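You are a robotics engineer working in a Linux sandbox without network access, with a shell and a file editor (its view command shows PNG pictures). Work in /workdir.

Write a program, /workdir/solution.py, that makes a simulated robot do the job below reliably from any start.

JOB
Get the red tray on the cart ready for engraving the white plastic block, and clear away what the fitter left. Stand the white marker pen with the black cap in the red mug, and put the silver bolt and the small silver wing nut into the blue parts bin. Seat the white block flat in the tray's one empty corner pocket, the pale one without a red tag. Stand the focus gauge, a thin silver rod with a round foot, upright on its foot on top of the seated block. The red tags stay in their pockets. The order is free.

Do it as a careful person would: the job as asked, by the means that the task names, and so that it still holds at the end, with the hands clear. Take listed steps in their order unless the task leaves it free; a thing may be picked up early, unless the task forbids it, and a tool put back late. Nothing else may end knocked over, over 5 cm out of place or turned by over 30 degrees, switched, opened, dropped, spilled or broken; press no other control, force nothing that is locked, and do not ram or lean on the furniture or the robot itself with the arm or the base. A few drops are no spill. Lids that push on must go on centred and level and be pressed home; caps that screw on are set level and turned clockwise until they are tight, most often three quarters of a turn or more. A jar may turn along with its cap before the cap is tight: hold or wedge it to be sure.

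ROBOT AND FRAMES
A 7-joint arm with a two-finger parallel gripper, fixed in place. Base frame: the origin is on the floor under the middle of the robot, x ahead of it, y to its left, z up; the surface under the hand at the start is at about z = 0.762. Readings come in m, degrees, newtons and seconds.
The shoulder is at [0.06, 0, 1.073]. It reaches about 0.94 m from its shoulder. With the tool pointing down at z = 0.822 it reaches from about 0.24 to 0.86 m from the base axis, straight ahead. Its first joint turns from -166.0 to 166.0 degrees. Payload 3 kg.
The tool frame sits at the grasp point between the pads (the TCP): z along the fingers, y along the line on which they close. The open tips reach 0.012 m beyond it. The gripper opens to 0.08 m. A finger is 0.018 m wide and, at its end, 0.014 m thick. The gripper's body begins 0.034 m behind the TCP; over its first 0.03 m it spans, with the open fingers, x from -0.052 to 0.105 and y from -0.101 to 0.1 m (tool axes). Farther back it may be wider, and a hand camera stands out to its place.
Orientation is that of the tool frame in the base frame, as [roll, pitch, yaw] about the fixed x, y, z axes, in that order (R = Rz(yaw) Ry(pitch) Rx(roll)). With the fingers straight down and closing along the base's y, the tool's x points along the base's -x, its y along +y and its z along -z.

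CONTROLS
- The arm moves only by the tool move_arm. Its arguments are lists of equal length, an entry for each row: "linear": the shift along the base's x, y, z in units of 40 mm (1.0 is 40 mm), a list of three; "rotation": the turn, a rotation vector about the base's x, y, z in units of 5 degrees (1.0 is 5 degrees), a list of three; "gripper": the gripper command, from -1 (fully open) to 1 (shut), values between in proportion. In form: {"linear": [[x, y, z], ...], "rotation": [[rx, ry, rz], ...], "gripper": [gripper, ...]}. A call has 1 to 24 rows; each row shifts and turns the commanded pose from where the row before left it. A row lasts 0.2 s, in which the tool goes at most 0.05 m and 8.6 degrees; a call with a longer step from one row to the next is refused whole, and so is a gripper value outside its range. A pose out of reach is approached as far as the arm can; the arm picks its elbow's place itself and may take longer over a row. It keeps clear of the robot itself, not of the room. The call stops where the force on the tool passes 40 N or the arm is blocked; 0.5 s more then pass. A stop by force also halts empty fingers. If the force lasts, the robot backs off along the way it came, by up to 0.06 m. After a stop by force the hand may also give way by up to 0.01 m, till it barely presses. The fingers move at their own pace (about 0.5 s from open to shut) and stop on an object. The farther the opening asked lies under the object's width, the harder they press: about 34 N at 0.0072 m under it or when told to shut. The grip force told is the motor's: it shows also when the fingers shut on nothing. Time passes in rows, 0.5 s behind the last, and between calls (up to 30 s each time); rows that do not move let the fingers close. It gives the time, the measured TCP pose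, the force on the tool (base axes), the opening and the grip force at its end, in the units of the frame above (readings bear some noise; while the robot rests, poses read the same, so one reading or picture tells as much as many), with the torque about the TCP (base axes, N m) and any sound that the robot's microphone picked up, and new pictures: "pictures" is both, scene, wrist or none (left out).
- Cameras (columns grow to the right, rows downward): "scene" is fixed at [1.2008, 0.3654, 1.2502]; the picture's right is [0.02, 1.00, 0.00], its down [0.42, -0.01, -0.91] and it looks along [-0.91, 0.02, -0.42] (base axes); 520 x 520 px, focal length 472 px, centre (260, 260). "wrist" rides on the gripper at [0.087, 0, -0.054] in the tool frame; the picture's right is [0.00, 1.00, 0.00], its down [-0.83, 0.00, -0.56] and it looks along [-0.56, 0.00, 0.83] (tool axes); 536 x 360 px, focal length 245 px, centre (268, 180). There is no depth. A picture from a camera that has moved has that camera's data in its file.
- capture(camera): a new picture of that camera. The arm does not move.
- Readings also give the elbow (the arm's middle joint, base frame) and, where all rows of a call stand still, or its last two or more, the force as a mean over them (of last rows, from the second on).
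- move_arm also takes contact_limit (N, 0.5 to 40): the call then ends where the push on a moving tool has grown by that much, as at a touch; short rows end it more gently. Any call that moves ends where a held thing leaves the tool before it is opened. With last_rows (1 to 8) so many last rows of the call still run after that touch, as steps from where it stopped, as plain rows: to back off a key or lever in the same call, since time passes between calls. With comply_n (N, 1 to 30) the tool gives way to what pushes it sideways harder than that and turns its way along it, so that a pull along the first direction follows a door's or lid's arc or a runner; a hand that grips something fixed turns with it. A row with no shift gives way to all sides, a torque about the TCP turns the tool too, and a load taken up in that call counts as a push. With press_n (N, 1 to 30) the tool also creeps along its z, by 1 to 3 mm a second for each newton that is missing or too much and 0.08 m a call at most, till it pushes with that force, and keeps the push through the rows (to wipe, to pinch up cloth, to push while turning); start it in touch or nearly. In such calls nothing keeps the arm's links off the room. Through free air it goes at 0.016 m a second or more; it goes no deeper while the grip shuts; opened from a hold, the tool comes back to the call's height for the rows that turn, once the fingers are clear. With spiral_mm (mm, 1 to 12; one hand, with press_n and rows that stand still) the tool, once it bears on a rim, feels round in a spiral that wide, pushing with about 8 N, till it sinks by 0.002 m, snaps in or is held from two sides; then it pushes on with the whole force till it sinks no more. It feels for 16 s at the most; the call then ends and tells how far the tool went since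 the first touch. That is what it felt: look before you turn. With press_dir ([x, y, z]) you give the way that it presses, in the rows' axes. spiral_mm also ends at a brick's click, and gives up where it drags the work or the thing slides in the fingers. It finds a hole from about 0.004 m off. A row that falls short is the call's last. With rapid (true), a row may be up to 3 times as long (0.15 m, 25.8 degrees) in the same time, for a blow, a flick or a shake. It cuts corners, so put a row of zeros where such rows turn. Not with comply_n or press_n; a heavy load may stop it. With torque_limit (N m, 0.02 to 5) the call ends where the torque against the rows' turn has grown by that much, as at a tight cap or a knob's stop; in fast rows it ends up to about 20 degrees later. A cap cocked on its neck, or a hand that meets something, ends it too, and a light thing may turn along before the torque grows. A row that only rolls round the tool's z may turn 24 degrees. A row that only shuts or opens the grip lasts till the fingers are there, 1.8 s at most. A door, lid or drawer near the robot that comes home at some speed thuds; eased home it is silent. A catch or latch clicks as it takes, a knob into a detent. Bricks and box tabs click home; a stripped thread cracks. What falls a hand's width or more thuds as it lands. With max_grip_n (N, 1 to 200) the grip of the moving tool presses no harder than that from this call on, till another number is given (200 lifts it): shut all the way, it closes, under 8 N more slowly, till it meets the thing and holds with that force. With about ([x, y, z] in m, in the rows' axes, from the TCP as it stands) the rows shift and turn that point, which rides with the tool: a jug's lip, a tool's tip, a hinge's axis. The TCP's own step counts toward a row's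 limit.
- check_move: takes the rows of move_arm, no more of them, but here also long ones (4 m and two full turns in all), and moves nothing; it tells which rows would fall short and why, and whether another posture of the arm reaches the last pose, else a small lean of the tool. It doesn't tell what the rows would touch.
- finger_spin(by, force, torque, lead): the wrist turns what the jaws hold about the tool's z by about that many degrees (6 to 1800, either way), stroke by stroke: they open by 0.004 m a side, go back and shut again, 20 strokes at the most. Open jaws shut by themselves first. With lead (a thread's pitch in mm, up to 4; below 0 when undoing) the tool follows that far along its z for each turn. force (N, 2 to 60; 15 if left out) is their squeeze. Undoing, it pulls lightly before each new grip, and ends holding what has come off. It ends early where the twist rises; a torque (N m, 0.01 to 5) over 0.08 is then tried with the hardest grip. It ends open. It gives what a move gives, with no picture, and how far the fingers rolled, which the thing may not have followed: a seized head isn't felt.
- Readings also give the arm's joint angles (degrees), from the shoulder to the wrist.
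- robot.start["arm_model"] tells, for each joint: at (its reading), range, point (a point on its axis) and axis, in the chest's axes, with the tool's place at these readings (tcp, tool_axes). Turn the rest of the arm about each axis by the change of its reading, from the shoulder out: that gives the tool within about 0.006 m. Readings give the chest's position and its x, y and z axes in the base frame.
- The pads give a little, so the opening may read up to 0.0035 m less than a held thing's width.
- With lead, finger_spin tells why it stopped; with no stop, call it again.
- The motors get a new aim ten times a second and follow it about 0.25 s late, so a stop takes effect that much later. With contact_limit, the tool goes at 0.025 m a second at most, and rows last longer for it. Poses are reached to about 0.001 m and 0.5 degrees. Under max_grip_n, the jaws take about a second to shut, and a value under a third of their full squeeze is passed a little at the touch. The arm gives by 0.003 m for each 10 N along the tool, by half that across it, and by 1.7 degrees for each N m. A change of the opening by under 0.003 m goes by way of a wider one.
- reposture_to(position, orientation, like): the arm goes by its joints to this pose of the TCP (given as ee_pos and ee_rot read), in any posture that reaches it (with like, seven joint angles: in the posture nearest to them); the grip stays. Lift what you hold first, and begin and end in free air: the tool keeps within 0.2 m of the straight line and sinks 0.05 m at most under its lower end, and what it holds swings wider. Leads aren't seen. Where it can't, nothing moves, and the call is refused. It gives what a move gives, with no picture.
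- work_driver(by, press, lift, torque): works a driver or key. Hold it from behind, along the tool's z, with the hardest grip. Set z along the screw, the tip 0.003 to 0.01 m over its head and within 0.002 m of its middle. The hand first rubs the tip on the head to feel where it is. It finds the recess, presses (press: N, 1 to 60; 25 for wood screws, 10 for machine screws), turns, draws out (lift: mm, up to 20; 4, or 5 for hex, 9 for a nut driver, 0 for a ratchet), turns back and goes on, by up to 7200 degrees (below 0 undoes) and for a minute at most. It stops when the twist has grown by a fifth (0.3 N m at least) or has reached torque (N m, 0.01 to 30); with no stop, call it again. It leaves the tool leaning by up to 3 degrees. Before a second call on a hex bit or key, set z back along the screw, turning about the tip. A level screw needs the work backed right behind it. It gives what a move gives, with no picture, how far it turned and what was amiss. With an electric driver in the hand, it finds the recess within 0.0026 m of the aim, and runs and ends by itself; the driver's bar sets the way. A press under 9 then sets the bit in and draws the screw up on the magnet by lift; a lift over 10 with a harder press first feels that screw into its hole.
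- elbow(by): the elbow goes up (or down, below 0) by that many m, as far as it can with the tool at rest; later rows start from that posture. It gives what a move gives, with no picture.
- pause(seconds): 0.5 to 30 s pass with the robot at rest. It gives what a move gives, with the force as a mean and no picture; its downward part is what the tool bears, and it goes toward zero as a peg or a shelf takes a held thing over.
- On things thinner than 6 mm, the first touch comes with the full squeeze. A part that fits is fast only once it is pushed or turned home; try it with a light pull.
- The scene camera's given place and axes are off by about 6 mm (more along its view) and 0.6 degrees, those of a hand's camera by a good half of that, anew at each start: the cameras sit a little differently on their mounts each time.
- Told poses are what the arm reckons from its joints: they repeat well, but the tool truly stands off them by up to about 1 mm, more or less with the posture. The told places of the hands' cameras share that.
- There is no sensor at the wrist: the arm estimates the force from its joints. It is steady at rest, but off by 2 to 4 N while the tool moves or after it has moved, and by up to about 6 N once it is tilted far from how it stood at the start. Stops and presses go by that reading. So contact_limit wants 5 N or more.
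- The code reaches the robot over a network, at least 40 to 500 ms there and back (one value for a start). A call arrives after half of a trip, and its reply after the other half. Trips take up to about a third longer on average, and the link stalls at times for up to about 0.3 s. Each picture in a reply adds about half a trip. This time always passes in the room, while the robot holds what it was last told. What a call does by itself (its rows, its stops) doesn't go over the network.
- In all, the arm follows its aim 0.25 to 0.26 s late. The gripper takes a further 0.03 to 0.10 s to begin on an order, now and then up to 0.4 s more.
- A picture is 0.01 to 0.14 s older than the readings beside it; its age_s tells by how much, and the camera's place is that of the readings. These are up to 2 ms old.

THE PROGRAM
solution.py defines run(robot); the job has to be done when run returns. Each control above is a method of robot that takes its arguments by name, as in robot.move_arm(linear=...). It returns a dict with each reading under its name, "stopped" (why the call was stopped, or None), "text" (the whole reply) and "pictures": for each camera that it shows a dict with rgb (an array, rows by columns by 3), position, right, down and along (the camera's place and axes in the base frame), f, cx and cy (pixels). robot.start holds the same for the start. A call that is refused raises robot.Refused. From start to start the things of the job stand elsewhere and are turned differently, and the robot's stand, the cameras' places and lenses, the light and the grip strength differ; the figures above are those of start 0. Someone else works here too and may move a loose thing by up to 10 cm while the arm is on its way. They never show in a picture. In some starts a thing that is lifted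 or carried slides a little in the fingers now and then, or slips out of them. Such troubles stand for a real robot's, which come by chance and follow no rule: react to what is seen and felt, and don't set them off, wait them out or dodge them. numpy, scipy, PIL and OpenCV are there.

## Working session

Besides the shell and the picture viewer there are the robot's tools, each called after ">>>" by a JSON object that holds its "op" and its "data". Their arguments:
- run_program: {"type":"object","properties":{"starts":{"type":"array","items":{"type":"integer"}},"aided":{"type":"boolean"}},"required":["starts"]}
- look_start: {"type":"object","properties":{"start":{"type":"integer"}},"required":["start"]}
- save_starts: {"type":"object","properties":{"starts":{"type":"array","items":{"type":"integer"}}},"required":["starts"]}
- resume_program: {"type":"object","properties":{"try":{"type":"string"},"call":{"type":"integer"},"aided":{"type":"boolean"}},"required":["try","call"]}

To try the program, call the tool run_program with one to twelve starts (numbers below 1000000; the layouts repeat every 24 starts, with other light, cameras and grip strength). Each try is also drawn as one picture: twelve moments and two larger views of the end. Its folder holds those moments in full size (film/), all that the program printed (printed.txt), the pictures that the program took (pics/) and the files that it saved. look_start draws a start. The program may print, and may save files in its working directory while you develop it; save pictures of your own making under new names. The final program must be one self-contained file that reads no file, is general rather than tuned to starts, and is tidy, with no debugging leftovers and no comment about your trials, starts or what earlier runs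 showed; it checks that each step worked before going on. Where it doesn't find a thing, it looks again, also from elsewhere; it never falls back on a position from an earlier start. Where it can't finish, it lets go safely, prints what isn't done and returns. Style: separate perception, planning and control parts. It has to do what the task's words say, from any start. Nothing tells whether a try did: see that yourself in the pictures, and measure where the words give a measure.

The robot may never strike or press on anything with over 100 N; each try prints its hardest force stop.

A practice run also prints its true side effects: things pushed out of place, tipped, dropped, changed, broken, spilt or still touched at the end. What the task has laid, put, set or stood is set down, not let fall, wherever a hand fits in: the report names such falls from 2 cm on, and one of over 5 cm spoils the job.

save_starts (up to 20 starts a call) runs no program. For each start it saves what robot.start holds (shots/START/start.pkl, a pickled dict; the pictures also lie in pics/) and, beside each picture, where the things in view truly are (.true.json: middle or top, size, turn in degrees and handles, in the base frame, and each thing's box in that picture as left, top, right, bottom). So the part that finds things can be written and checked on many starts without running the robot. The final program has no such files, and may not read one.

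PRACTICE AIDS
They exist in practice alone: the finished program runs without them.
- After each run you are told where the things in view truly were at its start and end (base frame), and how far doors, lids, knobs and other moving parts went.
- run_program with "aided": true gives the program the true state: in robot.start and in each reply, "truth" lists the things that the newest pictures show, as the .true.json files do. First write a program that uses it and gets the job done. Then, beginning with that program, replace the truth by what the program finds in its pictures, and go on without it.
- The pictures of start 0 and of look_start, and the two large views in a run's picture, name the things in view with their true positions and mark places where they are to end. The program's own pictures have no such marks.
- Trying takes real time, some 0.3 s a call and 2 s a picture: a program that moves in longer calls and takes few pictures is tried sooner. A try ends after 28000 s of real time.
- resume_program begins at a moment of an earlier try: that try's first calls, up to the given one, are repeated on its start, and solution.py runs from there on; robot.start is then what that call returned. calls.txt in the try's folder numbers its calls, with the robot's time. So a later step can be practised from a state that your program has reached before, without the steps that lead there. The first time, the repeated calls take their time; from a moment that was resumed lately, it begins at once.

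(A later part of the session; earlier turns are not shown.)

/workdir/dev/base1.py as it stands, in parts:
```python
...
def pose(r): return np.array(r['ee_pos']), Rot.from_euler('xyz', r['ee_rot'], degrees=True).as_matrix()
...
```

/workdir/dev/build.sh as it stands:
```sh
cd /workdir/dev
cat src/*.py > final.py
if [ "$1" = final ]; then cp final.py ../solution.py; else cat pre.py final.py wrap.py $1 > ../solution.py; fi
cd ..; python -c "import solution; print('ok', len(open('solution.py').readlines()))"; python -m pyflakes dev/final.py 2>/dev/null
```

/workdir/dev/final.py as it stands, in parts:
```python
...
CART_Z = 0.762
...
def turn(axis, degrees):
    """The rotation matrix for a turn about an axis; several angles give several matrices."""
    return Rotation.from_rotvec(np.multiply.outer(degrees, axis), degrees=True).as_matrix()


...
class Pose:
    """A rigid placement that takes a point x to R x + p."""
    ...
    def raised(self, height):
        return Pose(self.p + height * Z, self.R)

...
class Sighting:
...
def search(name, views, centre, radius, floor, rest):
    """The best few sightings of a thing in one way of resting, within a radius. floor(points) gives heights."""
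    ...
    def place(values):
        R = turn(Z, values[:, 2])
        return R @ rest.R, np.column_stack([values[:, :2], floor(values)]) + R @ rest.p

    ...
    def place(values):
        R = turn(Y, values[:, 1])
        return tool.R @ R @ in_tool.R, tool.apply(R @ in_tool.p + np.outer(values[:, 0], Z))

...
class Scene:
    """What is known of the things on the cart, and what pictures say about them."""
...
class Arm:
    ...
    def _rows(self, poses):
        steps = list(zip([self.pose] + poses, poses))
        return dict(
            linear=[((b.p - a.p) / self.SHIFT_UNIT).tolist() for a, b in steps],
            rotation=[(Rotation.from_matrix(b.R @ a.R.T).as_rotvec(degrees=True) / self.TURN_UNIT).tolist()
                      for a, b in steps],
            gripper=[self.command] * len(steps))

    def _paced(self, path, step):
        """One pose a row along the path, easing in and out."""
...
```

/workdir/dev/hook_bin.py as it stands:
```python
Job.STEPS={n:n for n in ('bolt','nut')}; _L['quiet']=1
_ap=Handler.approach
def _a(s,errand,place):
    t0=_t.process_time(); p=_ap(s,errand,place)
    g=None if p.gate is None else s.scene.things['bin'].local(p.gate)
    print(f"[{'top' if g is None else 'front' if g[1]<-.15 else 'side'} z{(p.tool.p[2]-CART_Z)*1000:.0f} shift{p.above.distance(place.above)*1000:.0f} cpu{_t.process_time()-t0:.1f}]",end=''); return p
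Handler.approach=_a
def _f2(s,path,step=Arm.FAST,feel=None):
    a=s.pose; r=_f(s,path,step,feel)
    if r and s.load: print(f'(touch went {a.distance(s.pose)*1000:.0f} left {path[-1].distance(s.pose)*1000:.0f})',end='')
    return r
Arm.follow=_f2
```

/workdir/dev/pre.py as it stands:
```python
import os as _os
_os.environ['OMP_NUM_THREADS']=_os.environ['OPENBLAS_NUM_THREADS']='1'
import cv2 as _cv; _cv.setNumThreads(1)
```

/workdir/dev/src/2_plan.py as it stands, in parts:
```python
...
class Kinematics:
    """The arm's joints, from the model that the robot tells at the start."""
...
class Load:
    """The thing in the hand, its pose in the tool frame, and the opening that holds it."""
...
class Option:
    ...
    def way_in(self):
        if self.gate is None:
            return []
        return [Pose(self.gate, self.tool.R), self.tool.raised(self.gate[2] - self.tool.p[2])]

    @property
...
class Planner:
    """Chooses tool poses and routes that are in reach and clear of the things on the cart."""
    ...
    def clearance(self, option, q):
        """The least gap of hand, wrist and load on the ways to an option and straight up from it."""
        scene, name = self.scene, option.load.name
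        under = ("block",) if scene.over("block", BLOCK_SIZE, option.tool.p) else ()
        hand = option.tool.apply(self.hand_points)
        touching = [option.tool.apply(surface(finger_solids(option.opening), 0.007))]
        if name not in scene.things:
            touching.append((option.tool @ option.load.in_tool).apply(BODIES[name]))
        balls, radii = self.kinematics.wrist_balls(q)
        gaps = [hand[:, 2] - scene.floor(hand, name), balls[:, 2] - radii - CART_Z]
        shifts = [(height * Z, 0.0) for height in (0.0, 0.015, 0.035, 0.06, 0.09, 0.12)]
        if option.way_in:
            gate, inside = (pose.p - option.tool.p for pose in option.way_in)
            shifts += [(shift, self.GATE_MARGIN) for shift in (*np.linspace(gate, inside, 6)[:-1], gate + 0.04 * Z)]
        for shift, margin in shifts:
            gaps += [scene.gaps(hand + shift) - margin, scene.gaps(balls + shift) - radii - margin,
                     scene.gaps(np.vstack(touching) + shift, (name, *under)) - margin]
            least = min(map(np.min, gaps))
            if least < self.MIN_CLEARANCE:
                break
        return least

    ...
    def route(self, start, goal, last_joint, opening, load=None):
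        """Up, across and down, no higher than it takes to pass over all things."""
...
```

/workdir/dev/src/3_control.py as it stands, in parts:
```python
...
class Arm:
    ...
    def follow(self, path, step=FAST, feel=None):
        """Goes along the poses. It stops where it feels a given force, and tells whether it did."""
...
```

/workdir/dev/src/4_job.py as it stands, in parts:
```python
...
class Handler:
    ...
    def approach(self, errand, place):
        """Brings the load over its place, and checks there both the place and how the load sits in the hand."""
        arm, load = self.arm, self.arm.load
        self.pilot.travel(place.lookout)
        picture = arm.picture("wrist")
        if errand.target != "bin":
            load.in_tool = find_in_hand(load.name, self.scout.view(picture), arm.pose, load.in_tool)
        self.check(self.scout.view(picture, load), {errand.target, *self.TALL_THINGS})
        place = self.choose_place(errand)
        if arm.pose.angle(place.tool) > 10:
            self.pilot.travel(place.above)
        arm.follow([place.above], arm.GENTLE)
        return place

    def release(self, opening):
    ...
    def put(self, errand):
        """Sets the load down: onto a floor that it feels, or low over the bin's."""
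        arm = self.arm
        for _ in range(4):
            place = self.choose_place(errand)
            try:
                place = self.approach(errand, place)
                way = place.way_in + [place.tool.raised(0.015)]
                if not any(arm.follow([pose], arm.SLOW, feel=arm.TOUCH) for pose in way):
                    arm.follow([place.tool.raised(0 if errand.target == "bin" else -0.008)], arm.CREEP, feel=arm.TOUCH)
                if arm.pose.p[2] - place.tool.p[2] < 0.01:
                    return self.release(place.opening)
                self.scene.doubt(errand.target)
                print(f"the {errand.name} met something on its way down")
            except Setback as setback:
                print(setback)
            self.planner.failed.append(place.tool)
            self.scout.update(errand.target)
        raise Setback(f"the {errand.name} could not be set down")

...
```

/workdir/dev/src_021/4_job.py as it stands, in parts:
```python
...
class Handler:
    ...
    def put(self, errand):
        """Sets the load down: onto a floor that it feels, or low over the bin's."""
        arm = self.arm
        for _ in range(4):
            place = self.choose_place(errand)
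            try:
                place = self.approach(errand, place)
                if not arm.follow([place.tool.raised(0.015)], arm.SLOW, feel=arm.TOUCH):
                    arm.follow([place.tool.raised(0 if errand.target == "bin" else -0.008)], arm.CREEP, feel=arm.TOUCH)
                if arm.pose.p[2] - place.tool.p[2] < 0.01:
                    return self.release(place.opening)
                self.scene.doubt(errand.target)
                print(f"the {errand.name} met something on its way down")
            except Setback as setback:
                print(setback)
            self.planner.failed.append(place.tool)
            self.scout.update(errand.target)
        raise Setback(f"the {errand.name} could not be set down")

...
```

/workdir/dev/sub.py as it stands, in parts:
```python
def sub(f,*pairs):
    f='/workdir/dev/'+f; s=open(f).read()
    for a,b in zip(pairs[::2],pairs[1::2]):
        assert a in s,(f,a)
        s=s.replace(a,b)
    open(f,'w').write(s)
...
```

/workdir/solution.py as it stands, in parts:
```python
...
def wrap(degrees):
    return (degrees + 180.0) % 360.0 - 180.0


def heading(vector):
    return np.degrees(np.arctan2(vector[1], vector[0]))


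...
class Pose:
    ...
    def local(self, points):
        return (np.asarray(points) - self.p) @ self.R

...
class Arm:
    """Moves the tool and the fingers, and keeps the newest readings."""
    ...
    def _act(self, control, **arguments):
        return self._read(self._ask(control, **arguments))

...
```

>>> {"op": "run_program", "data": {"starts": [140,2,3,9,17,18,23,22], "aided": true}}

```text
start 140: the program ran to its end; ended at 482 s after 395 calls; force stops 0; side effects: none; picture: runs/023_start140/film.png
truly, at the start (base frame, m): marker pen middle [0.607, 0.138, 0.778], turned -90.0 degrees; red mug middle [0.506, 0.329, 0.811], turned -108.0 degrees; bolt middle [0.789, -0.039, 0.778], turned -90.0 degrees; parts bin middle [0.423, -0.34, 0.824], turned 130.0 degrees; wing nut middle [0.792, 0.155, 0.779], turned -90.0 degrees; white plastic block middle [0.488, 0.023, 0.769], turned -60.0 degrees; red tray corner pocket top [0.646, -0.067, 0.766], turned -87.0 degrees; focus gauge middle [0.382, -0.122, 0.798], turned 155.0 degrees; nut middle [0.352, -0.339, 0.77], turned -92.0 degrees; nut middle [0.415, -0.366, 0.77], turned -126.0 degrees; nut middle [0.372, -0.361, 0.77], turned -131.0 degrees; nut middle [0.393, -0.385, 0.77], turned -121.0 degrees; nut middle [0.436, -0.39, 0.77], turned -92.0 degrees; nut middle [0.326, -0.359, 0.77], turned -139.0 degrees; nut middle [0.346, -0.383, 0.77], turned -127.0 degrees; nut middle [0.412, -0.406, 0.77], turned -110.0 degrees
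truly, at the end (base frame, m): marker pen middle [0.607, 0.138, 0.778], turned -90.0 degrees; red mug middle [0.506, 0.329, 0.811], turned -108.0 degrees; bolt middle [0.488, -0.332, 0.773], turned -33.0 degrees; parts bin middle [0.423, -0.34, 0.824], turned 130.0 degrees; wing nut middle [0.41, -0.275, 0.776], turned -128.0 degrees; white plastic block middle [0.488, 0.023, 0.769], turned -60.0 degrees; red tray corner pocket top [0.646, -0.067, 0.766], turned -87.0 degrees; focus gauge middle [0.382, -0.122, 0.798], turned 155.0 degrees; nut middle [0.415, -0.366, 0.77], turned -126.0 degrees; nut middle [0.352, -0.339, 0.77], turned -93.0 degrees; nut middle [0.372, -0.361, 0.77], turned -132.0 degrees; nut middle [0.393, -0.385, 0.77], turned -121.0 degrees; nut middle [0.436, -0.39, 0.77], turned -92.0 degrees; nut middle [0.326, -0.359, 0.77], turned -139.0 degrees; nut middle [0.346, -0.383, 0.77], turned -127.0 degrees; nut middle [0.412, -0.406, 0.77], turned -110.0 degrees
pocket [-0.  -0.1  0.1] <bolt 0.43 e1><nut 0.42 e1>
PICK bolt w9 o31 c0.4 p10 g8.4 (open 8.4>0.0 in row 9:)the bolt slipped out of the fingers
<bolt 0.40 e3>
PICK bolt w9 o31 c2.4 p18 g0.0 the fingers missed the bolt
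<bolt 0.42 e3>
PICK bolt w9 o19 c2.8 p18 g8.4 [front z39 shift0 cpu0.5](open 8.4>0.0 in row 7:)the bolt slipped out of the fingers
<bolt 0.37 e2><bolt 0.33 e4>
PICK nut w37 o59 c0.1 p0 g36.7 [front z39 shift0 cpu0.8]<nut 0.29 e1 t69>Not done: setting down the bolt, which fell into its place
pics 64 cpu 94 MB 354

start 2: the program ran to its end; ended at 389 s after 278 calls; force stops 0; side effects: none; picture: runs/023_start2/film.png
truly, at the start (base frame, m): marker pen middle [0.332, 0.597, 0.778], turned -45.0 degrees; red mug middle [0.128, 0.637, 0.811], turned -137.0 degrees; bolt middle [0.586, 0.601, 0.778], turned -45.0 degrees; parts bin middle [0.67, 0.133, 0.824], turned 34.0 degrees; wing nut middle [0.451, 0.74, 0.779], turned -45.0 degrees; white plastic block middle [0.363, 0.456, 0.769], turned -9.0 degrees; red tray corner pocket top [0.504, 0.48, 0.766], turned -42.0 degrees; focus gauge middle [0.328, 0.386, 0.798], turned 74.0 degrees; nut middle [0.628, 0.167, 0.77], turned 144.0 degrees; nut middle [0.655, 0.186, 0.77], turned 133.0 degrees; nut middle [0.645, 0.144, 0.77], turned 138.0 degrees; nut middle [0.678, 0.203, 0.77], turned 172.0 degrees
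truly, at the end (base frame, m): marker pen middle [0.332, 0.597, 0.778], turned -45.0 degrees; red mug middle [0.128, 0.637, 0.811], turned -137.0 degrees; bolt middle [0.698, 0.062, 0.772], turned 78.0 degrees; parts bin middle [0.67, 0.133, 0.824], turned 34.0 degrees; wing nut middle [0.718, 0.109, 0.776], turned -54.0 degrees; white plastic block middle [0.363, 0.456, 0.769], turned -9.0 degrees; red tray corner pocket top [0.504, 0.48, 0.766], turned -42.0 degrees; focus gauge middle [0.328, 0.386, 0.798], turned 74.0 degrees; nut middle [0.645, 0.144, 0.77], turned 138.0 degrees; nut middle [0.678, 0.203, 0.77], turned 172.0 degrees; nut middle [0.655, 0.186, 0.77], turned 133.0 degrees; nut middle [0.619, 0.125, 0.77], turned 172.0 degrees; nut middle [0.628, 0.167, 0.77], turned 144.0 degrees; nut middle [0.605, 0.151, 0.77], turned 154.0 degrees; nut middle [0.66, 0.232, 0.77], turned 125.0 degrees; nut middle [0.635, 0.214, 0.77], turned 138.0 degrees
pocket [0.1 0.2 0. ] <bolt 0.43 e1><nut 0.36 e1>
PICK bolt w9 o31 c0.8 p0 g8.6 [side z42 shift0 cpu0.5]<bolt 0.36 e4>
PICK nut w37 o59 c0.5 p18 g36.9 [side z42 shift0 cpu0.6]<nut 0.56 e1>All done.
pics 45 cpu 59 MB 352

start 3: the program ran to its end; ended at 490 s after 316 calls; force stops 0; side effects: none; picture: runs/023_start3/film.png
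truly, at the start (base frame, m): marker pen middle [0.367, 0.562, 0.778], turned -45.0 degrees; red mug middle [0.23, 0.334, 0.811], turned -129.0 degrees; bolt middle [0.621, 0.566, 0.778], turned -45.0 degrees; parts bin middle [0.559, 0.095, 0.824], turned -38.0 degrees; wing nut middle [0.486, 0.705, 0.779], turned -45.0 degrees; white plastic block middle [0.504, 0.286, 0.769], turned -46.0 degrees; red tray corner pocket top [0.54, 0.445, 0.766], turned -42.0 degrees; focus gauge middle [0.347, 0.214, 0.798], turned -133.0 degrees
truly, at the end (base frame, m): marker pen middle [0.367, 0.562, 0.778], turned -45.0 degrees; red mug middle [0.23, 0.334, 0.811], turned -129.0 degrees; bolt middle [0.484, 0.059, 0.771], turned -17.0 degrees; parts bin middle [0.559, 0.095, 0.824], turned -38.0 degrees; wing nut middle [0.503, 0.103, 0.776], turned -96.0 degrees; white plastic block middle [0.504, 0.286, 0.769], turned -46.0 degrees; red tray corner pocket top [0.54, 0.445, 0.766], turned -42.0 degrees; focus gauge middle [0.347, 0.214, 0.798], turned -133.0 degrees; nut middle [0.561, 0.122, 0.77], turned 66.0 degrees; nut middle [0.536, 0.141, 0.77], turned 100.0 degrees; nut middle [0.579, 0.145, 0.77], turned 71.0 degrees; nut middle [0.556, 0.162, 0.77], turned 82.0 degrees; nut middle [0.605, 0.126, 0.77], turned 61.0 degrees; nut middle [0.575, 0.187, 0.77], turned 85.0 degrees; nut middle [0.6, 0.173, 0.77], turned 56.0 degrees; nut middle [0.625, 0.153, 0.77], turned 65.0 degrees
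pocket [-0.9 -0.2  0.1] <bolt 0.36 e1><nut 0.42 e1>
PICK bolt w9 o31 c1.0 p10 g8.8 [side z39 shift0 cpu0.7](open 8.8>0.0 in row 11)the bolt slipped out of the fingers
<bolt 0.28 e4><bolt 0.33 e4>
PICK nut w37 o59 c0.2 p-10 g36.5 [side z39 shift0 cpu0.5]<nut 0.54 e1>Not done: setting down the bolt, which fell into its place
pics 51 cpu 61 MB 354

start 9: the program ran to its end; ended at 530 s after 357 calls; force stops 0; side effects: bolt was let fall 2 cm into its place; picture: runs/023_start9/film.png
truly, at the start (base frame, m): marker pen middle [0.527, -0.403, 0.778], turned -135.0 degrees; red mug middle [0.485, -0.083, 0.811], turned -42.0 degrees; bolt middle [0.531, -0.656, 0.778], turned -135.0 degrees; parts bin middle [0.094, -0.647, 0.824], turned 138.0 degrees; wing nut middle [0.67, -0.521, 0.779], turned -135.0 degrees; white plastic block middle [0.218, -0.513, 0.769], turned 110.0 degrees; red tray corner pocket top [0.41, -0.575, 0.766], turned -131.0 degrees; focus gauge middle [0.289, -0.278, 0.798], turned 102.0 degrees
truly, at the end (base frame, m): marker pen middle [0.527, -0.403, 0.778], turned -135.0 degrees; red mug middle [0.485, -0.083, 0.811], turned -42.0 degrees; bolt middle [0.116, -0.583, 0.774], turned -53.0 degrees; parts bin middle [0.094, -0.647, 0.824], turned 138.0 degrees; wing nut middle [0.105, -0.606, 0.776], turned -57.0 degrees; white plastic block middle [0.218, -0.513, 0.769], turned 110.0 degrees; red tray corner pocket top [0.41, -0.575, 0.766], turned -131.0 degrees; focus gauge middle [0.289, -0.278, 0.798], turned 102.0 degrees; nut middle [0.09, -0.674, 0.77], turned -118.0 degrees; nut middle [0.114, -0.695, 0.77], turned -84.0 degrees; nut middle [0.024, -0.655, 0.77], turned -84.0 degrees; nut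 middle [0.046, -0.675, 0.77], turned -123.0 degrees; nut middle [0.07, -0.696, 0.77], turned -113.0 degrees; nut middle [0.092, -0.714, 0.77], turned -102.0 degrees; nut middle [0.0, -0.679, 0.77], turned -131.0 degrees; nut middle [0.023, -0.701, 0.77], turned -119.0 degrees
pocket [-0.7  0.4  0. ] <bolt 0.44 e1><nut 0.54 e1>
PICK bolt w9 o36 c1.2 p-10 g8.6 [side z46 shift83 cpu0.6]<bolt 0.31 e1>
PICK nut w37 o59 c0.5 p-10 g37.0 [front z39 shift0 cpu0.6](open 37.0>0.0 in row 10)the nut slipped out of the fingers
<nut 0.45 e2 t111><nut 0.48 e2 t111>
PICK nut w37 o59 c0.3 p0 g36.8 [front z39 shift0 cpu0.4]<nut 0.52 e1>All done.
pics 57 cpu 65 MB 349

start 17: the program ran to its end; ended at 354 s after 277 calls; force stops 0; side effects: none; picture: runs/023_start17/film.png
truly, at the start (base frame, m): marker pen middle [0.332, 0.598, 0.778], turned -45.0 degrees; red mug middle [0.353, 0.442, 0.811], turned 95.0 degrees; bolt middle [0.586, 0.601, 0.778], turned -45.0 degrees; parts bin middle [0.617, 0.142, 0.824], turned 110.0 degrees; wing nut middle [0.45, 0.74, 0.779], turned -45.0 degrees; white plastic block middle [0.478, 0.34, 0.769], turned 73.0 degrees; red tray corner pocket top [0.504, 0.48, 0.766], turned -41.0 degrees; focus gauge middle [0.304, 0.255, 0.798], turned 7.0 degrees
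truly, at the end (base frame, m): marker pen middle [0.332, 0.598, 0.778], turned -45.0 degrees; red mug middle [0.353, 0.442, 0.811], turned 95.0 degrees; bolt middle [0.662, 0.188, 0.774], turned -74.0 degrees; parts bin middle [0.617, 0.142, 0.824], turned 110.0 degrees; wing nut middle [0.641, 0.165, 0.772], turned 5.0 degrees; white plastic block middle [0.478, 0.34, 0.769], turned 73.0 degrees; red tray corner pocket top [0.504, 0.48, 0.766], turned -41.0 degrees; focus gauge middle [0.304, 0.255, 0.798], turned 7.0 degrees; nut middle [0.6, 0.12, 0.77], turned -146.0 degrees; nut middle [0.612, 0.09, 0.77], turned -112.0 degrees; nut middle [0.561, 0.139, 0.77], turned -151.0 degrees; nut middle [0.573, 0.109, 0.77], turned -140.0 degrees; nut middle [0.55, 0.167, 0.77], turned -112.0 degrees; nut middle [0.584, 0.083, 0.77], turned -130.0 degrees; nut middle [0.529, 0.127, 0.77], turned -146.0 degrees; nut middle [0.518, 0.156, 0.77], turned -159.0 degrees
pocket [ 0.3 -0.5  0.1] <bolt 0.37 e1><nut 0.55 e1>
PICK bolt w9 o31 c0.9 p10 g8.7 [front z39 shift0 cpu0.7]<bolt 0.45 e1>
PICK nut w37 o59 c0.5 p18 g36.4 [front z39 shift0 cpu0.7]<nut 0.32 e1 t90>All done.
pics 45 cpu 67 MB 355

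start 18: the program ran to its end; ended at 365 s after 280 calls; force stops 0; side effects: none; picture: runs/023_start18/film.png
truly, at the start (base frame, m): marker pen middle [0.403, 0.527, 0.778], turned -45.0 degrees; red mug middle [0.25, 0.408, 0.811], turned -10.0 degrees; bolt middle [0.657, 0.53, 0.778], turned -45.0 degrees; parts bin middle [0.694, -0.068, 0.824], turned 36.0 degrees; wing nut middle [0.521, 0.669, 0.779], turned -45.0 degrees; white plastic block middle [0.303, 0.239, 0.769], turned 25.0 degrees; red tray corner pocket top [0.575, 0.409, 0.766], turned -42.0 degrees; focus gauge middle [0.445, 0.202, 0.798], turned 63.0 degrees
truly, at the end (base frame, m): marker pen middle [0.403, 0.527, 0.778], turned -45.0 degrees; red mug middle [0.25, 0.408, 0.811], turned -10.0 degrees; bolt middle [0.693, -0.132, 0.772], turned -144.0 degrees; parts bin middle [0.694, -0.068, 0.824], turned 36.0 degrees; wing nut middle [0.663, -0.125, 0.776], turned -62.0 degrees; white plastic block middle [0.303, 0.239, 0.769], turned 25.0 degrees; red tray corner pocket top [0.575, 0.409, 0.766], turned -41.0 degrees; focus gauge middle [0.445, 0.202, 0.798], turned 63.0 degrees; nut middle [0.669, -0.058, 0.77], turned 141.0 degrees; nut middle [0.644, -0.078, 0.77], turned 174.0 degrees; nut middle [0.651, -0.035, 0.77], turned 146.0 degrees; nut middle [0.629, -0.053, 0.77], turned 157.0 degrees; nut middle [0.677, -0.015, 0.77], turned 135.0 degrees; nut middle [0.7, 0.003, 0.77], turned 174.0 degrees; nut middle [0.61, -0.028, 0.77], turned 160.0 degrees; nut middle [0.629, -0.007, 0.77], turned 130.0 degrees
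pocket [-0.1 -0.2  0. ] <bolt 0.36 e2><nut 0.43 e1>
PICK bolt w9 o31 c0.9 p10 g8.6 [side z39 shift0 cpu0.5]<bolt 0.29 e3>
PICK nut w37 o59 c0.7 p-10 g36.7 [side z39 shift0 cpu0.4]<nut 0.31 e1 t69>All done.
pics 45 cpu 55 MB 357

start 23: the program ran to its end; ended at 448 s after 332 calls; force stops 0; side effects: none; picture: runs/023_start23/film.png
truly, at the start (base frame, m): marker pen middle [0.707, 0.188, 0.778], turned -90.0 degrees; red mug middle [0.453, 0.471, 0.811], turned -55.0 degrees; bolt middle [0.889, 0.011, 0.778], turned -90.0 degrees; parts bin middle [0.531, -0.344, 0.824], turned -40.0 degrees; wing nut middle [0.892, 0.205, 0.779], turned -90.0 degrees; white plastic block middle [0.454, 0.035, 0.769], turned -111.0 degrees; red tray corner pocket top [0.746, -0.017, 0.766], turned -87.0 degrees; focus gauge middle [0.522, -0.121, 0.798], turned 133.0 degrees
truly, at the end (base frame, m): marker pen middle [0.707, 0.188, 0.778], turned -90.0 degrees; red mug middle [0.453, 0.471, 0.811], turned -55.0 degrees; bolt middle [0.54, -0.407, 0.773], turned -131.0 degrees; parts bin middle [0.531, -0.344, 0.824], turned -40.0 degrees; wing nut middle [0.507, -0.37, 0.771], turned -115.0 degrees; white plastic block middle [0.454, 0.035, 0.769], turned -111.0 degrees; red tray corner pocket top [0.746, -0.017, 0.766], turned -87.0 degrees; focus gauge middle [0.522, -0.121, 0.798], turned 133.0 degrees; nut middle [0.509, -0.297, 0.77], turned 98.0 degrees; nut middle [0.534, -0.317, 0.77], turned 64.0 degrees; nut middle [0.53, -0.277, 0.77], turned 80.0 degrees; nut middle [0.553, -0.294, 0.77], turned 69.0 degrees; nut middle [0.578, -0.314, 0.77], turned 59.0 degrees; nut middle [0.55, -0.253, 0.77], turned 83.0 degrees; nut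 middle [0.575, -0.267, 0.77], turned 54.0 degrees; nut middle [0.601, -0.333, 0.77], turned 98.0 degrees
pocket [ 0.4 -0.9  0.1] <bolt 0.37 e2><nut 0.45 e1>
PICK bolt w57 o79 c2.1 p10 g56.4 (open 56.4>0.0 in row 4:)the bolt slipped out of the fingers
<bolt 0.43 e3>
PICK bolt w57 o79 c2.4 p10 g56.4 [side z39 shift0 cpu0.5]<bolt 0.47 e2>
PICK nut w37 o59 c0.9 p-25 g36.9 [side z39 shift0 cpu0.6]<nut 0.42 e2 t111>All done.
pics 53 cpu 64 MB 354

start 22: the program ran to its end; ended at 352 s after 276 calls; force stops 0; side effects: none; picture: runs/023_start22/film.png
truly, at the start (base frame, m): marker pen middle [0.657, 0.087, 0.778], turned -90.0 degrees; red mug middle [0.419, 0.365, 0.811], turned 92.0 degrees; bolt middle [0.839, -0.089, 0.778], turned -90.0 degrees; parts bin middle [0.488, -0.441, 0.824], turned -148.0 degrees; wing nut middle [0.842, 0.105, 0.779], turned -90.0 degrees; white plastic block middle [0.425, -0.063, 0.769], turned 155.0 degrees; red tray corner pocket top [0.696, -0.117, 0.766], turned -87.0 degrees; focus gauge middle [0.584, 0.006, 0.798], turned 112.0 degrees
truly, at the end (base frame, m): marker pen middle [0.657, 0.087, 0.778], turned -90.0 degrees; red mug middle [0.419, 0.365, 0.811], turned 92.0 degrees; bolt middle [0.454, -0.364, 0.775], turned -109.0 degrees; parts bin middle [0.488, -0.441, 0.824], turned -148.0 degrees; wing nut middle [0.497, -0.367, 0.771], turned -114.0 degrees; white plastic block middle [0.425, -0.063, 0.769], turned 155.0 degrees; red tray corner pocket top [0.696, -0.117, 0.766], turned -87.0 degrees; focus gauge middle [0.584, 0.006, 0.798], turned 112.0 degrees; nut middle [0.539, -0.435, 0.77], turned -10.0 degrees; nut middle [0.513, -0.453, 0.77], turned -44.0 degrees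; nut middle [0.552, -0.461, 0.77], turned -28.0 degrees; nut middle [0.529, -0.477, 0.77], turned -38.0 degrees; nut middle [0.502, -0.495, 0.77], turned -49.0 degrees; nut middle [0.569, -0.488, 0.77], turned -25.0 degrees; nut middle [0.548, -0.506, 0.77], turned -54.0 degrees; nut middle [0.477, -0.511, 0.77], turned -10.0 degrees
pocket [-0.1 -1.5  0.1] <bolt 0.41 e1><nut 0.39 e2>
PICK bolt w9 o31 c0.8 p10 g8.6 [front z39 shift0 cpu0.6]<bolt 0.29 e2>
PICK nut w37 o59 c0.3 p0 g36.7 [front z39 shift0 cpu0.6]<nut 0.29 e2 t111>All done.
pics 45 cpu 65 MB 354
```

```bash
cd /workdir/dev; cat src_021/*.py > ../solution.py; cat >> ../solution.py <<'E'


def run(robot):
    arm=Arm(robot); arm.command=1.0
    def show():
        r=robot.capture(camera='wrist')
        for x in r.get('truth',[]):
            if x['name']=='wing nut': print('t',r.get('clock'),'open',arm.opening,'nut in tool',(arm.pose.local(x['centre'])*1000).round(1),'yaw vs pads',round(wrap(x['yaw']-heading(arm.pose.R[:,1])),1),{k:v for k,v in x.items() if k in('size','tilt')})
    print(robot.start['ee_pos'],robot.start['ee_rot'],robot.start['opening'],robot.start['grasp_force']); show()
E
```

```text
(no output)
```

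>>> {"op": "resume_program", "data": {"try": "021_start140", "call": 243, "aided": true}}

```text
start 140: the program ran to its end; ended at 288 s after 1 calls; force stops 0; side effects: wing nut is still touched; picture: runs/024_start140/film.png
truly, at the start (base frame, m): marker pen middle [0.607, 0.138, 0.778], turned -90.0 degrees; red mug middle [0.506, 0.329, 0.811], turned -108.0 degrees; bolt middle [0.789, -0.039, 0.778], turned -90.0 degrees; parts bin middle [0.423, -0.34, 0.824], turned 130.0 degrees; wing nut middle [0.792, 0.155, 0.779], turned -90.0 degrees; white plastic block middle [0.488, 0.023, 0.769], turned -60.0 degrees; red tray corner pocket top [0.646, -0.067, 0.766], turned -87.0 degrees; focus gauge middle [0.382, -0.122, 0.798], turned 155.0 degrees; nut middle [0.352, -0.339, 0.77], turned -92.0 degrees; nut middle [0.415, -0.366, 0.77], turned -126.0 degrees; nut middle [0.372, -0.361, 0.77], turned -131.0 degrees; nut middle [0.393, -0.385, 0.77], turned -121.0 degrees; nut middle [0.436, -0.39, 0.77], turned -92.0 degrees; nut middle [0.326, -0.359, 0.77], turned -139.0 degrees; nut middle [0.346, -0.383, 0.77], turned -127.0 degrees; nut middle [0.412, -0.406, 0.77], turned -110.0 degrees
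truly, at the end (base frame, m): marker pen middle [0.607, 0.138, 0.778], turned -90.0 degrees; red mug middle [0.506, 0.329, 0.811], turned -108.0 degrees; parts bin middle [0.423, -0.34, 0.824], turned 130.0 degrees; wing nut middle [0.792, 0.155, 0.829], turned -90.0 degrees; white plastic block middle [0.488, 0.023, 0.769], turned -60.0 degrees; red tray corner pocket top [0.646, -0.067, 0.766], turned -87.0 degrees; focus gauge middle [0.382, -0.122, 0.798], turned 155.0 degrees; red tag blank middle [0.763, 0.188, 0.768], turned -86.0 degrees; red tag blank middle [0.818, 0.191, 0.768], turned -87.0 degrees; red tag blank middle [0.768, 0.106, 0.768], turned -87.0 degrees; red tag blank middle [0.823, 0.109, 0.768], turned -87.0 degrees; red tag blank middle [0.686, 0.183, 0.768], turned -87.0 degrees; red tray middle [0.732, 0.062, 0.765], turned -87.0 degrees; red tag blank middle [0.691, 0.101, 0.768], turned -87.0 degrees; red tag blank middle [0.773, 0.023, 0.768], turned -87.0 degrees; red tag blank middle [0.828, 0.027, 0.768], turned -87.0 degrees
[0.7914, 0.1547, 0.835] [-179.9, 0.2, 6.5] 0.0362 38.6
t None open 0.0362 nut in tool [ 0.7 -0.2  6. ] yaw vs pads -6.5 {'size': [0.038, 0.012, 0.019], 'tilt': 1}
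```

```bash
cd /workdir/dev; cat >> ../solution.py <<'E'
    for _ in range(12):
        arm._act('pause',seconds=1.5); show()
E
```

```text
(no output)
```

>>> {"op": "resume_program", "data": {"try": "021_start140", "call": 243, "aided": true}}

```text
start 140: the program ran to its end; ended at 313 s after 25 calls; force stops 0; side effects: wing nut is still touched; picture: runs/025_start140/film.png
truly, at the start (base frame, m): marker pen middle [0.607, 0.138, 0.778], turned -90.0 degrees; red mug middle [0.506, 0.329, 0.811], turned -108.0 degrees; bolt middle [0.789, -0.039, 0.778], turned -90.0 degrees; parts bin middle [0.423, -0.34, 0.824], turned 130.0 degrees; wing nut middle [0.792, 0.155, 0.779], turned -90.0 degrees; white plastic block middle [0.488, 0.023, 0.769], turned -60.0 degrees; red tray corner pocket top [0.646, -0.067, 0.766], turned -87.0 degrees; focus gauge middle [0.382, -0.122, 0.798], turned 155.0 degrees; nut middle [0.352, -0.339, 0.77], turned -92.0 degrees; nut middle [0.415, -0.366, 0.77], turned -126.0 degrees; nut middle [0.372, -0.361, 0.77], turned -131.0 degrees; nut middle [0.393, -0.385, 0.77], turned -121.0 degrees; nut middle [0.436, -0.39, 0.77], turned -92.0 degrees; nut middle [0.326, -0.359, 0.77], turned -139.0 degrees; nut middle [0.346, -0.383, 0.77], turned -127.0 degrees; nut middle [0.412, -0.406, 0.77], turned -110.0 degrees
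truly, at the end (base frame, m): marker pen middle [0.607, 0.138, 0.778], turned -90.0 degrees; red mug middle [0.506, 0.329, 0.811], turned -108.0 degrees; parts bin middle [0.423, -0.34, 0.824], turned 130.0 degrees; wing nut middle [0.792, 0.155, 0.829], turned -90.0 degrees; white plastic block middle [0.488, 0.023, 0.769], turned -60.0 degrees; red tray corner pocket top [0.646, -0.067, 0.766], turned -87.0 degrees; focus gauge middle [0.382, -0.122, 0.798], turned 155.0 degrees; red tag blank middle [0.763, 0.188, 0.768], turned -86.0 degrees; red tag blank middle [0.818, 0.191, 0.768], turned -87.0 degrees; red tag blank middle [0.768, 0.106, 0.768], turned -87.0 degrees; red tag blank middle [0.823, 0.109, 0.768], turned -87.0 degrees; red tag blank middle [0.686, 0.183, 0.768], turned -87.0 degrees; red tray middle [0.732, 0.062, 0.765], turned -87.0 degrees; red tag blank middle [0.691, 0.101, 0.768], turned -87.0 degrees; red tag blank middle [0.773, 0.023, 0.768], turned -87.0 degrees; red tag blank middle [0.828, 0.027, 0.768], turned -87.0 degrees
[0.7914, 0.1547, 0.835] [-179.9, 0.2, 6.5] 0.0362 38.6
t None open 0.0362 nut in tool [ 0.7 -0.2  6. ] yaw vs pads -6.5 {'size': [0.038, 0.012, 0.019], 'tilt': 1}
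t None open 0.0362 nut in tool [ 0.6 -0.2  6. ] yaw vs pads -6.5 {'size': [0.038, 0.012, 0.019], 'tilt': 1}
t None open 0.0362 nut in tool [ 0.6 -0.2  6. ] yaw vs pads -6.5 {'size': [0.038, 0.012, 0.019], 'tilt': 1}
t None open 0.0362 nut in tool [ 0.6 -0.2  6. ] yaw vs pads -6.5 {'size': [0.038, 0.012, 0.019], 'tilt': 1}
t None open 0.0362 nut in tool [ 0.6 -0.2  6. ] yaw vs pads -6.5 {'size': [0.038, 0.012, 0.019], 'tilt': 1}
t None open 0.0362 nut in tool [ 0.6 -0.2  6. ] yaw vs pads -6.5 {'size': [0.038, 0.012, 0.019], 'tilt': 1}
t None open 0.0362 nut in tool [ 0.6 -0.2  6. ] yaw vs pads -6.5 {'size': [0.038, 0.012, 0.019], 'tilt': 1}
t None open 0.0362 nut in tool [ 0.6 -0.2  6. ] yaw vs pads -6.5 {'size': [0.038, 0.012, 0.019], 'tilt': 1}
t None open 0.0362 nut in tool [ 0.6 -0.2  6. ] yaw vs pads -6.5 {'size': [0.038, 0.012, 0.019], 'tilt': 1}
t None open 0.0362 nut in tool [ 0.6 -0.2  6. ] yaw vs pads -6.5 {'size': [0.038, 0.012, 0.019], 'tilt': 1}
t None open 0.0362 nut in tool [ 0.6 -0.2  6. ] yaw vs pads -6.5 {'size': [0.038, 0.012, 0.019], 'tilt': 1}
t None open 0.0362 nut in tool [ 0.6 -0.2  6. ] yaw vs pads -6.5 {'size': [0.038, 0.012, 0.019], 'tilt': 1}
t None open 0.0362 nut in tool [ 0.6 -0.2  6. ] yaw vs pads -6.5 {'size': [0.038, 0.012, 0.019], 'tilt': 1}
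```

```bash
cd /workdir/runs; for r in 023_start3 023_start140; do echo $r; awk '$4=="capture"{printf "\n"} {printf "%s:%s:%s ",$1,$2,substr($4,1,2)}' $r/calls.txt | sed -n '34,48p' | cut -c1-230; done; cat > ../solution.py <<'E'
def run(robot):
    print({k:v for k,v in robot.start.items() if k in('clock','ee_pos','opening','stopped')}, 'thud' in robot.start['text'])
E
```

```text
023_start3
181:271.6:ca 182:272.3:ch 183:272.8:ch 184:275.5:mo 185:276.9:pa 
186:277.3:ca 187:288.4:ch 188:288.8:ch 189:290.3:mo 190:290.7:ch 191:296.3:mo 192:297.6:pa 
193:298.0:ca 194:300.1:mo 195:301.5:pa 
196:301.9:ca 197:303.5:mo 198:305.5:mo 199:306.8:mo 200:308.5:mo 201:309.3:ch 202:309.8:ch 203:315.1:mo 204:316.2:el 205:317.6:pa 
206:318.0:ca 207:319.2:ch 208:320.6:mo 209:323.2:mo 210:327.5:mo 211:332.3:mo 212:333.6:mo 213:335.2:mo 214:335.7:ch 215:336.1:ch 216:338.7:mo 217:339.9:el 218:341.3:pa 
219:341.7:ca 220:342.4:ch 221:342.7:ch 222:346.5:mo 223:348.0:el 224:349.4:pa 
225:349.8:ca 226:350.5:ch 227:351.0:ch 228:354.6:mo 229:355.9:el 230:357.2:pa 
231:357.6:ca 232:359.4:ch 233:359.9:ch 234:362.1:mo 235:363.3:el 236:364.8:pa 
237:365.1:ca 238:365.9:ch 239:366.3:ch 240:369.2:mo 241:370.4:el 242:371.9:pa 
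243:372.2:ca 244:372.9:ch 245:373.4:ch 246:377.9:mo 247:379.2:el 248:380.6:pa 
249:380.9:ca 250:383.2:ch 251:383.6:ch 252:389.4:mo 253:391.5:mo 254:392.7:el 255:394.1:pa 
256:394.5:ca 257:395.2:ch 258:395.6:ch 259:398.3:mo 260:399.6:el 261:401.0:pa 
262:401.4:ca 263:402.1:ch 264:402.5:ch 265:406.3:mo 266:407.5:el 267:408.9:pa 
268:409.3:ca 269:414.7:ch 270:415.1:ch 271:416.5:mo 272:416.9:ch 273:421.7:mo 274:423.2:el 275:424.5:pa 
276:424.9:ca 277:426.9:mo 278:428.3:pa 
023_start140
178:207.0:ca 179:207.2:ch 180:207.2:ch 181:210.6:mo 182:211.6:pa 
183:211.7:ca 184:226.2:ch 185:226.2:ch 186:227.2:mo 187:227.2:ch 188:229.6:mo 189:230.6:el 190:231.7:pa 
191:231.7:ca 192:233.2:mo 193:234.3:pa 
194:234.3:ca 195:235.4:mo 196:237.1:mo 197:238.0:mo 198:239.3:mo 199:240.1:ch 200:240.1:ch 201:242.3:mo 202:243.3:mo 203:244.2:mo 204:244.4:ch 205:244.4:ch 206:246.8:mo 207:247.8:pa 
208:247.9:ca 209:248.1:ch 210:248.1:ch 211:251.5:mo 212:252.3:el 213:253.4:pa 
214:253.4:ca 215:253.6:ch 216:253.7:ch 217:257.0:mo 218:258.0:el 219:259.1:pa 
220:259.1:ca 221:260.4:ch 222:260.5:ch 223:263.0:mo 224:264.2:el 225:265.2:pa 
226:265.3:ca 227:265.4:ch 228:265.5:ch 229:268.9:mo 230:269.7:el 231:270.8:pa 
232:270.8:ca 233:271.0:ch 234:271.0:ch 235:274.4:mo 236:275.4:el 237:276.5:pa 
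238:276.5:ca 239:289.3:ch 240:289.4:ch 241:290.1:mo 242:290.2:ch 243:291.9:mo 244:292.8:el 245:293.8:pa 
246:293.8:ca 247:295.4:mo 248:296.4:pa 
249:296.5:ca 250:297.6:mo 251:299.2:mo 252:300.1:mo 253:301.5:mo 254:303.0:mo 255:303.1:ch 256:303.2:ch 257:304.5:mo 258:305.3:el 259:306.4:pa 
260:306.4:ca 261:306.6:ch 262:306.6:ch 263:310.0:mo 264:311.0:pa 
265:311.1:ca 266:311.2:ch 267:311.2:ch 268:314.6:mo 269:315.6:pa 
270:315.7:ca 271:325.1:ch 272:325.1:ch 273:326.1:mo 274:326.1:ch 275:327.3:mo 276:328.3:pa 
```

>>> {"op": "resume_program", "data": {"try": "023_start3", "call": 211}}

```text
start 3: the program ran to its end; ended at 332 s after 0 calls; force stops 0; side effects: none; picture: runs/026_start3/film.png
truly, at the start (base frame, m): marker pen middle [0.367, 0.562, 0.778], turned -45.0 degrees; red mug middle [0.23, 0.334, 0.811], turned -129.0 degrees; bolt middle [0.621, 0.566, 0.778], turned -45.0 degrees; parts bin middle [0.559, 0.095, 0.824], turned -38.0 degrees; wing nut middle [0.486, 0.705, 0.779], turned -45.0 degrees; white plastic block middle [0.504, 0.286, 0.769], turned -46.0 degrees; red tray corner pocket top [0.54, 0.445, 0.766], turned -42.0 degrees; focus gauge middle [0.347, 0.214, 0.798], turned -133.0 degrees
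truly, at the end (base frame, m): marker pen middle [0.367, 0.562, 0.778], turned -45.0 degrees; red mug middle [0.23, 0.334, 0.811], turned -129.0 degrees; parts bin middle [0.559, 0.095, 0.824], turned -38.0 degrees; wing nut middle [0.486, 0.705, 0.779], turned -45.0 degrees; white plastic block middle [0.504, 0.286, 0.769], turned -46.0 degrees; red tray corner pocket top [0.54, 0.445, 0.766], turned -42.0 degrees; focus gauge middle [0.347, 0.214, 0.798], turned -133.0 degrees; nut middle [0.628, 0.108, 0.77], turned 100.0 degrees; nut middle [0.65, 0.134, 0.77], turned 53.0 degrees; red tag blank middle [0.576, 0.486, 0.768], turned -42.0 degrees; red tag blank middle [0.478, 0.499, 0.768], turned -42.0 degrees
{'stopped': 'stopped in row 11: the held thing left the tool; the commanded pose is now the measured one', 'clock': 332.3, 'ee_pos': [0.4992, 0.079, 0.8391], 'opening': 0.0} False
```

```bash
cd /workdir/runs; cat 018_start123/printed.txt; awk '$4=="capture"{printf "\n"} {printf "%s:%s:%s ",$1,$2,substr($4,1,2)}' 018_start123/calls.txt | sed -n '30,46p' | cut -c1-230;  awk '$4=="capture"{printf "\n"} {printf "%s:%s:%s ",$1,$2,substr($4,1,2)}' 023_start140/calls.txt | sed -n '49,54p' | cut -c1-260
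```

```text
the bolt slipped out of the fingers
the nut slipped out of the fingers
the nut was not found
the nut was not found
the nut was not found
Not done: the wing nut in the bin
157:249.9:ca 158:250.7:ch 159:251.2:ch 160:254.9:mo 161:256.5:pa 
162:256.9:ca 163:257.7:ch 164:258.2:ch 165:261.9:mo 166:263.4:el 167:264.9:pa 
168:265.4:ca 169:269.2:ch 170:269.7:ch 171:271.1:mo 172:272.6:pa 
173:273.1:ca 174:273.9:ch 175:274.5:ch 176:278.3:mo 177:279.7:pa 
178:280.2:ca 179:281.0:ch 180:281.5:ch 181:285.3:mo 182:286.7:pa 
183:287.2:ca 184:291.7:ch 185:292.1:ch 186:294.4:mo 187:295.9:pa 
188:296.3:ca 189:297.1:ch 190:297.7:ch 191:301.4:mo 192:302.9:pa 
193:303.4:ca 194:304.3:ch 195:304.8:ch 196:308.6:mo 197:310.1:pa 
198:310.5:ca 199:313.5:ch 200:314.0:ch 201:316.7:mo 202:318.2:pa 
203:318.7:ca 204:319.5:ch 205:320.1:ch 206:323.9:mo 207:325.4:pa 
208:325.8:ca 209:326.7:ch 210:327.1:ch 211:330.9:mo 212:332.2:el 213:333.7:pa 
214:334.2:ca 215:337.6:ch 216:338.1:ch 217:340.1:mo 218:341.4:el 219:342.9:pa 
220:343.4:ca 221:344.1:ch 222:344.6:ch 223:348.6:mo 224:350.1:pa 
225:350.6:ca 226:351.4:ch 227:351.9:ch 228:355.9:mo 229:357.4:pa 
230:358.0:ca 231:361.9:ch 232:362.4:ch 233:365.2:mo 234:366.7:pa 
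235:367.2:ca 236:368.0:ch 237:368.5:ch 238:374.3:mo 239:378.0:mo 240:379.8:el 241:381.3:pa 
242:381.8:ca 243:382.6:ch 244:383.1:ch 245:386.6:mo 246:388.2:pa 
277:328.4:ca 278:329.9:mo 279:330.9:pa 
280:331.0:ca 281:332.1:mo 282:333.7:mo 283:334.6:mo 284:335.9:mo 285:336.4:ch 286:336.5:ch 287:338.8:mo 288:339.9:pa 
289:339.9:ca 290:340.5:ch 291:341.4:mo 292:346.0:mo 293:351.3:mo 294:354.1:mo 295:355.0:mo 296:356.4:mo 297:356.5:ch 298:356.6:ch 299:358.5:mo 300:359.8:el 301:360.8:pa 
302:360.9:ca 303:361.1:ch 304:361.1:ch 305:364.5:mo 306:365.6:el 307:366.6:pa 
308:366.7:ca 309:366.9:ch 310:366.9:ch 311:370.3:mo 312:371.4:el 313:372.4:pa 
314:372.5:ca 315:373.8:ch 316:373.8:ch 317:376.4:mo 318:377.2:el 319:378.2:pa 
```

```bash
cd /workdir/dev; cat src_021/*.py > ../solution.py; python - <<'E' >> ../solution.py
import re
m=re.search(r"robot.start.setdefault\('arm_model'.*",open('/workdir/dev/wrap.py').read()).group(0)
print('''

def run(robot):
    '''+m+'''
    arm=Arm(robot); arm.command=1.0; S=Scene(); P=Planner(Kinematics(robot.start),S)
    S.things['bin']=Pose((.423,-.34,CART_Z),turn(Z,130))
    goal=Pose((0.4839,-0.3426,0.971),Rotation.from_euler('xyz',[-171.6,-19.8,-52.4],degrees=True).as_matrix())
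    load=Load('nut',Pose((0,0,.016),turn(X,180)@turn(Z,90)),.036)
    poses=arm._paced(P.route(arm.pose,goal,arm.joints[6],.036,load),arm.CARRY); print(len(poses))
    def show():
        r=robot.capture(camera='wrist')
        for x in r.get('truth',[]):
            if x['name']=='wing nut': print('open',arm.opening,'nut in tool',(arm.pose.local(x['centre'])*1000).round(1),'yaw vs pads',round(wrap(x['yaw']-heading(arm.pose.R[:,1])),1),x.get('tilt'))
    for a,b in((0,17),(17,19),(19,21),(21,23),(23,30)):
        if poses[a:b]: r=arm._act('move_arm',**arm._rows(poses[a:b])); print(b,r['stopped'],end=' '); show()
''')
E
```

```text
(no output)
```

>>> {"op": "resume_program", "data": {"try": "021_start140", "call": 243, "aided": true}}

```text
start 140: the program ran to its end; ended at 294 s after 8 calls; force stops 0; side effects: wing nut is still touched; picture: runs/027_start140/film.png
truly, at the start (base frame, m): marker pen middle [0.607, 0.138, 0.778], turned -90.0 degrees; red mug middle [0.506, 0.329, 0.811], turned -108.0 degrees; bolt middle [0.789, -0.039, 0.778], turned -90.0 degrees; parts bin middle [0.423, -0.34, 0.824], turned 130.0 degrees; wing nut middle [0.792, 0.155, 0.779], turned -90.0 degrees; white plastic block middle [0.488, 0.023, 0.769], turned -60.0 degrees; red tray corner pocket top [0.646, -0.067, 0.766], turned -87.0 degrees; focus gauge middle [0.382, -0.122, 0.798], turned 155.0 degrees; nut middle [0.352, -0.339, 0.77], turned -92.0 degrees; nut middle [0.415, -0.366, 0.77], turned -126.0 degrees; nut middle [0.372, -0.361, 0.77], turned -131.0 degrees; nut middle [0.393, -0.385, 0.77], turned -121.0 degrees; nut middle [0.436, -0.39, 0.77], turned -92.0 degrees; nut middle [0.326, -0.359, 0.77], turned -139.0 degrees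; nut middle [0.346, -0.383, 0.77], turned -127.0 degrees; nut middle [0.412, -0.406, 0.77], turned -110.0 degrees
truly, at the end (base frame, m): marker pen middle [0.607, 0.138, 0.778], turned -90.0 degrees; red mug middle [0.506, 0.329, 0.811], turned -108.0 degrees; bolt middle [0.463, -0.276, 0.772], turned -80.0 degrees; parts bin middle [0.423, -0.34, 0.824], turned 130.0 degrees; wing nut middle [0.487, -0.344, 0.966], turned -145.0 degrees; white plastic block middle [0.488, 0.023, 0.769], turned -60.0 degrees; red tray corner pocket top [0.646, -0.067, 0.766], turned -87.0 degrees; focus gauge middle [0.382, -0.122, 0.798], turned 155.0 degrees; nut middle [0.436, -0.39, 0.77], turned -92.0 degrees; nut middle [0.415, -0.366, 0.77], turned -126.0 degrees; nut middle [0.412, -0.406, 0.77], turned -110.0 degrees; nut middle [0.393, -0.385, 0.77], turned -121.0 degrees; nut middle [0.372, -0.361, 0.77], turned -131.0 degrees; nut middle [0.388, -0.426, 0.77], turned -107.0 degrees; nut middle [0.352, -0.339, 0.77], turned -92.0 degrees; nut middle [0.366, -0.408, 0.77], turned -137.0 degrees
22
17 None open 0.0362 nut in tool [0.4 0.2 5.4] yaw vs pads -5.7 17
19 None open 0.0362 nut in tool [0.6 0.1 5.9] yaw vs pads -5.9 19
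21 None open 0.0362 nut in tool [ 0.2 -0.2  5.2] yaw vs pads -5.7 21
23 None open 0.0362 nut in tool [ 0.9 -0.   6.5] yaw vs pads -5.5 22
```

```bash
cd /workdir/dev; export OMP_NUM_THREADS=1 OPENBLAS_NUM_THREADS=1; cat > t.py <<'E'
from sub import *
sub('src/2_plan.py','''        return [Pose(self.gate, self.tool.R), self.tool.raised(self.gate[2] - self.tool.p[2])]
''','''        return [Pose(self.gate, self.tool.R), self.tool.raised(self.gate[2] - self.tool.p[2]), self.tool.raised(0.03)]
''','gate, inside = (pose.p','gate, inside, _ = (pose.p')
sub('src/4_job.py','''                way = place.way_in + [place.tool.raised(0.015)]
                if not any(arm.follow([pose], arm.SLOW, feel=arm.TOUCH) for pose in way):
''','''                if not arm.follow([place.tool.raised(0.015)], arm.SLOW, feel=arm.TOUCH):
''','''        arm.follow([place.above], arm.GENTLE)
        return place
''','''        arm.follow([place.above, *place.way_in], arm.SLOW if place.way_in else arm.GENTLE)
        return place
''')
E
python t.py; awk 'length>120{print FILENAME": "FNR}' src/*.py; sed -n '/def _paced/,/return False/p' src/3_control.py | head -5;  sh build.sh hook_bin.py
```

```text
    def _paced(self, path, step):
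        """One pose a row along the path, easing in and out."""
        path = [self.pose] + path
        marks = np.cumsum([0] + [max(a.distance(b) / step, a.angle(b) / self.TURN_STEP, 1e-6)
                                 for a, b in zip(path, path[1:])])
ok 1952
```

```bash
cd /workdir/dev; sh build.sh final; rm -rf src_028; cp -r src src_028
```

```text
ok 1849
```

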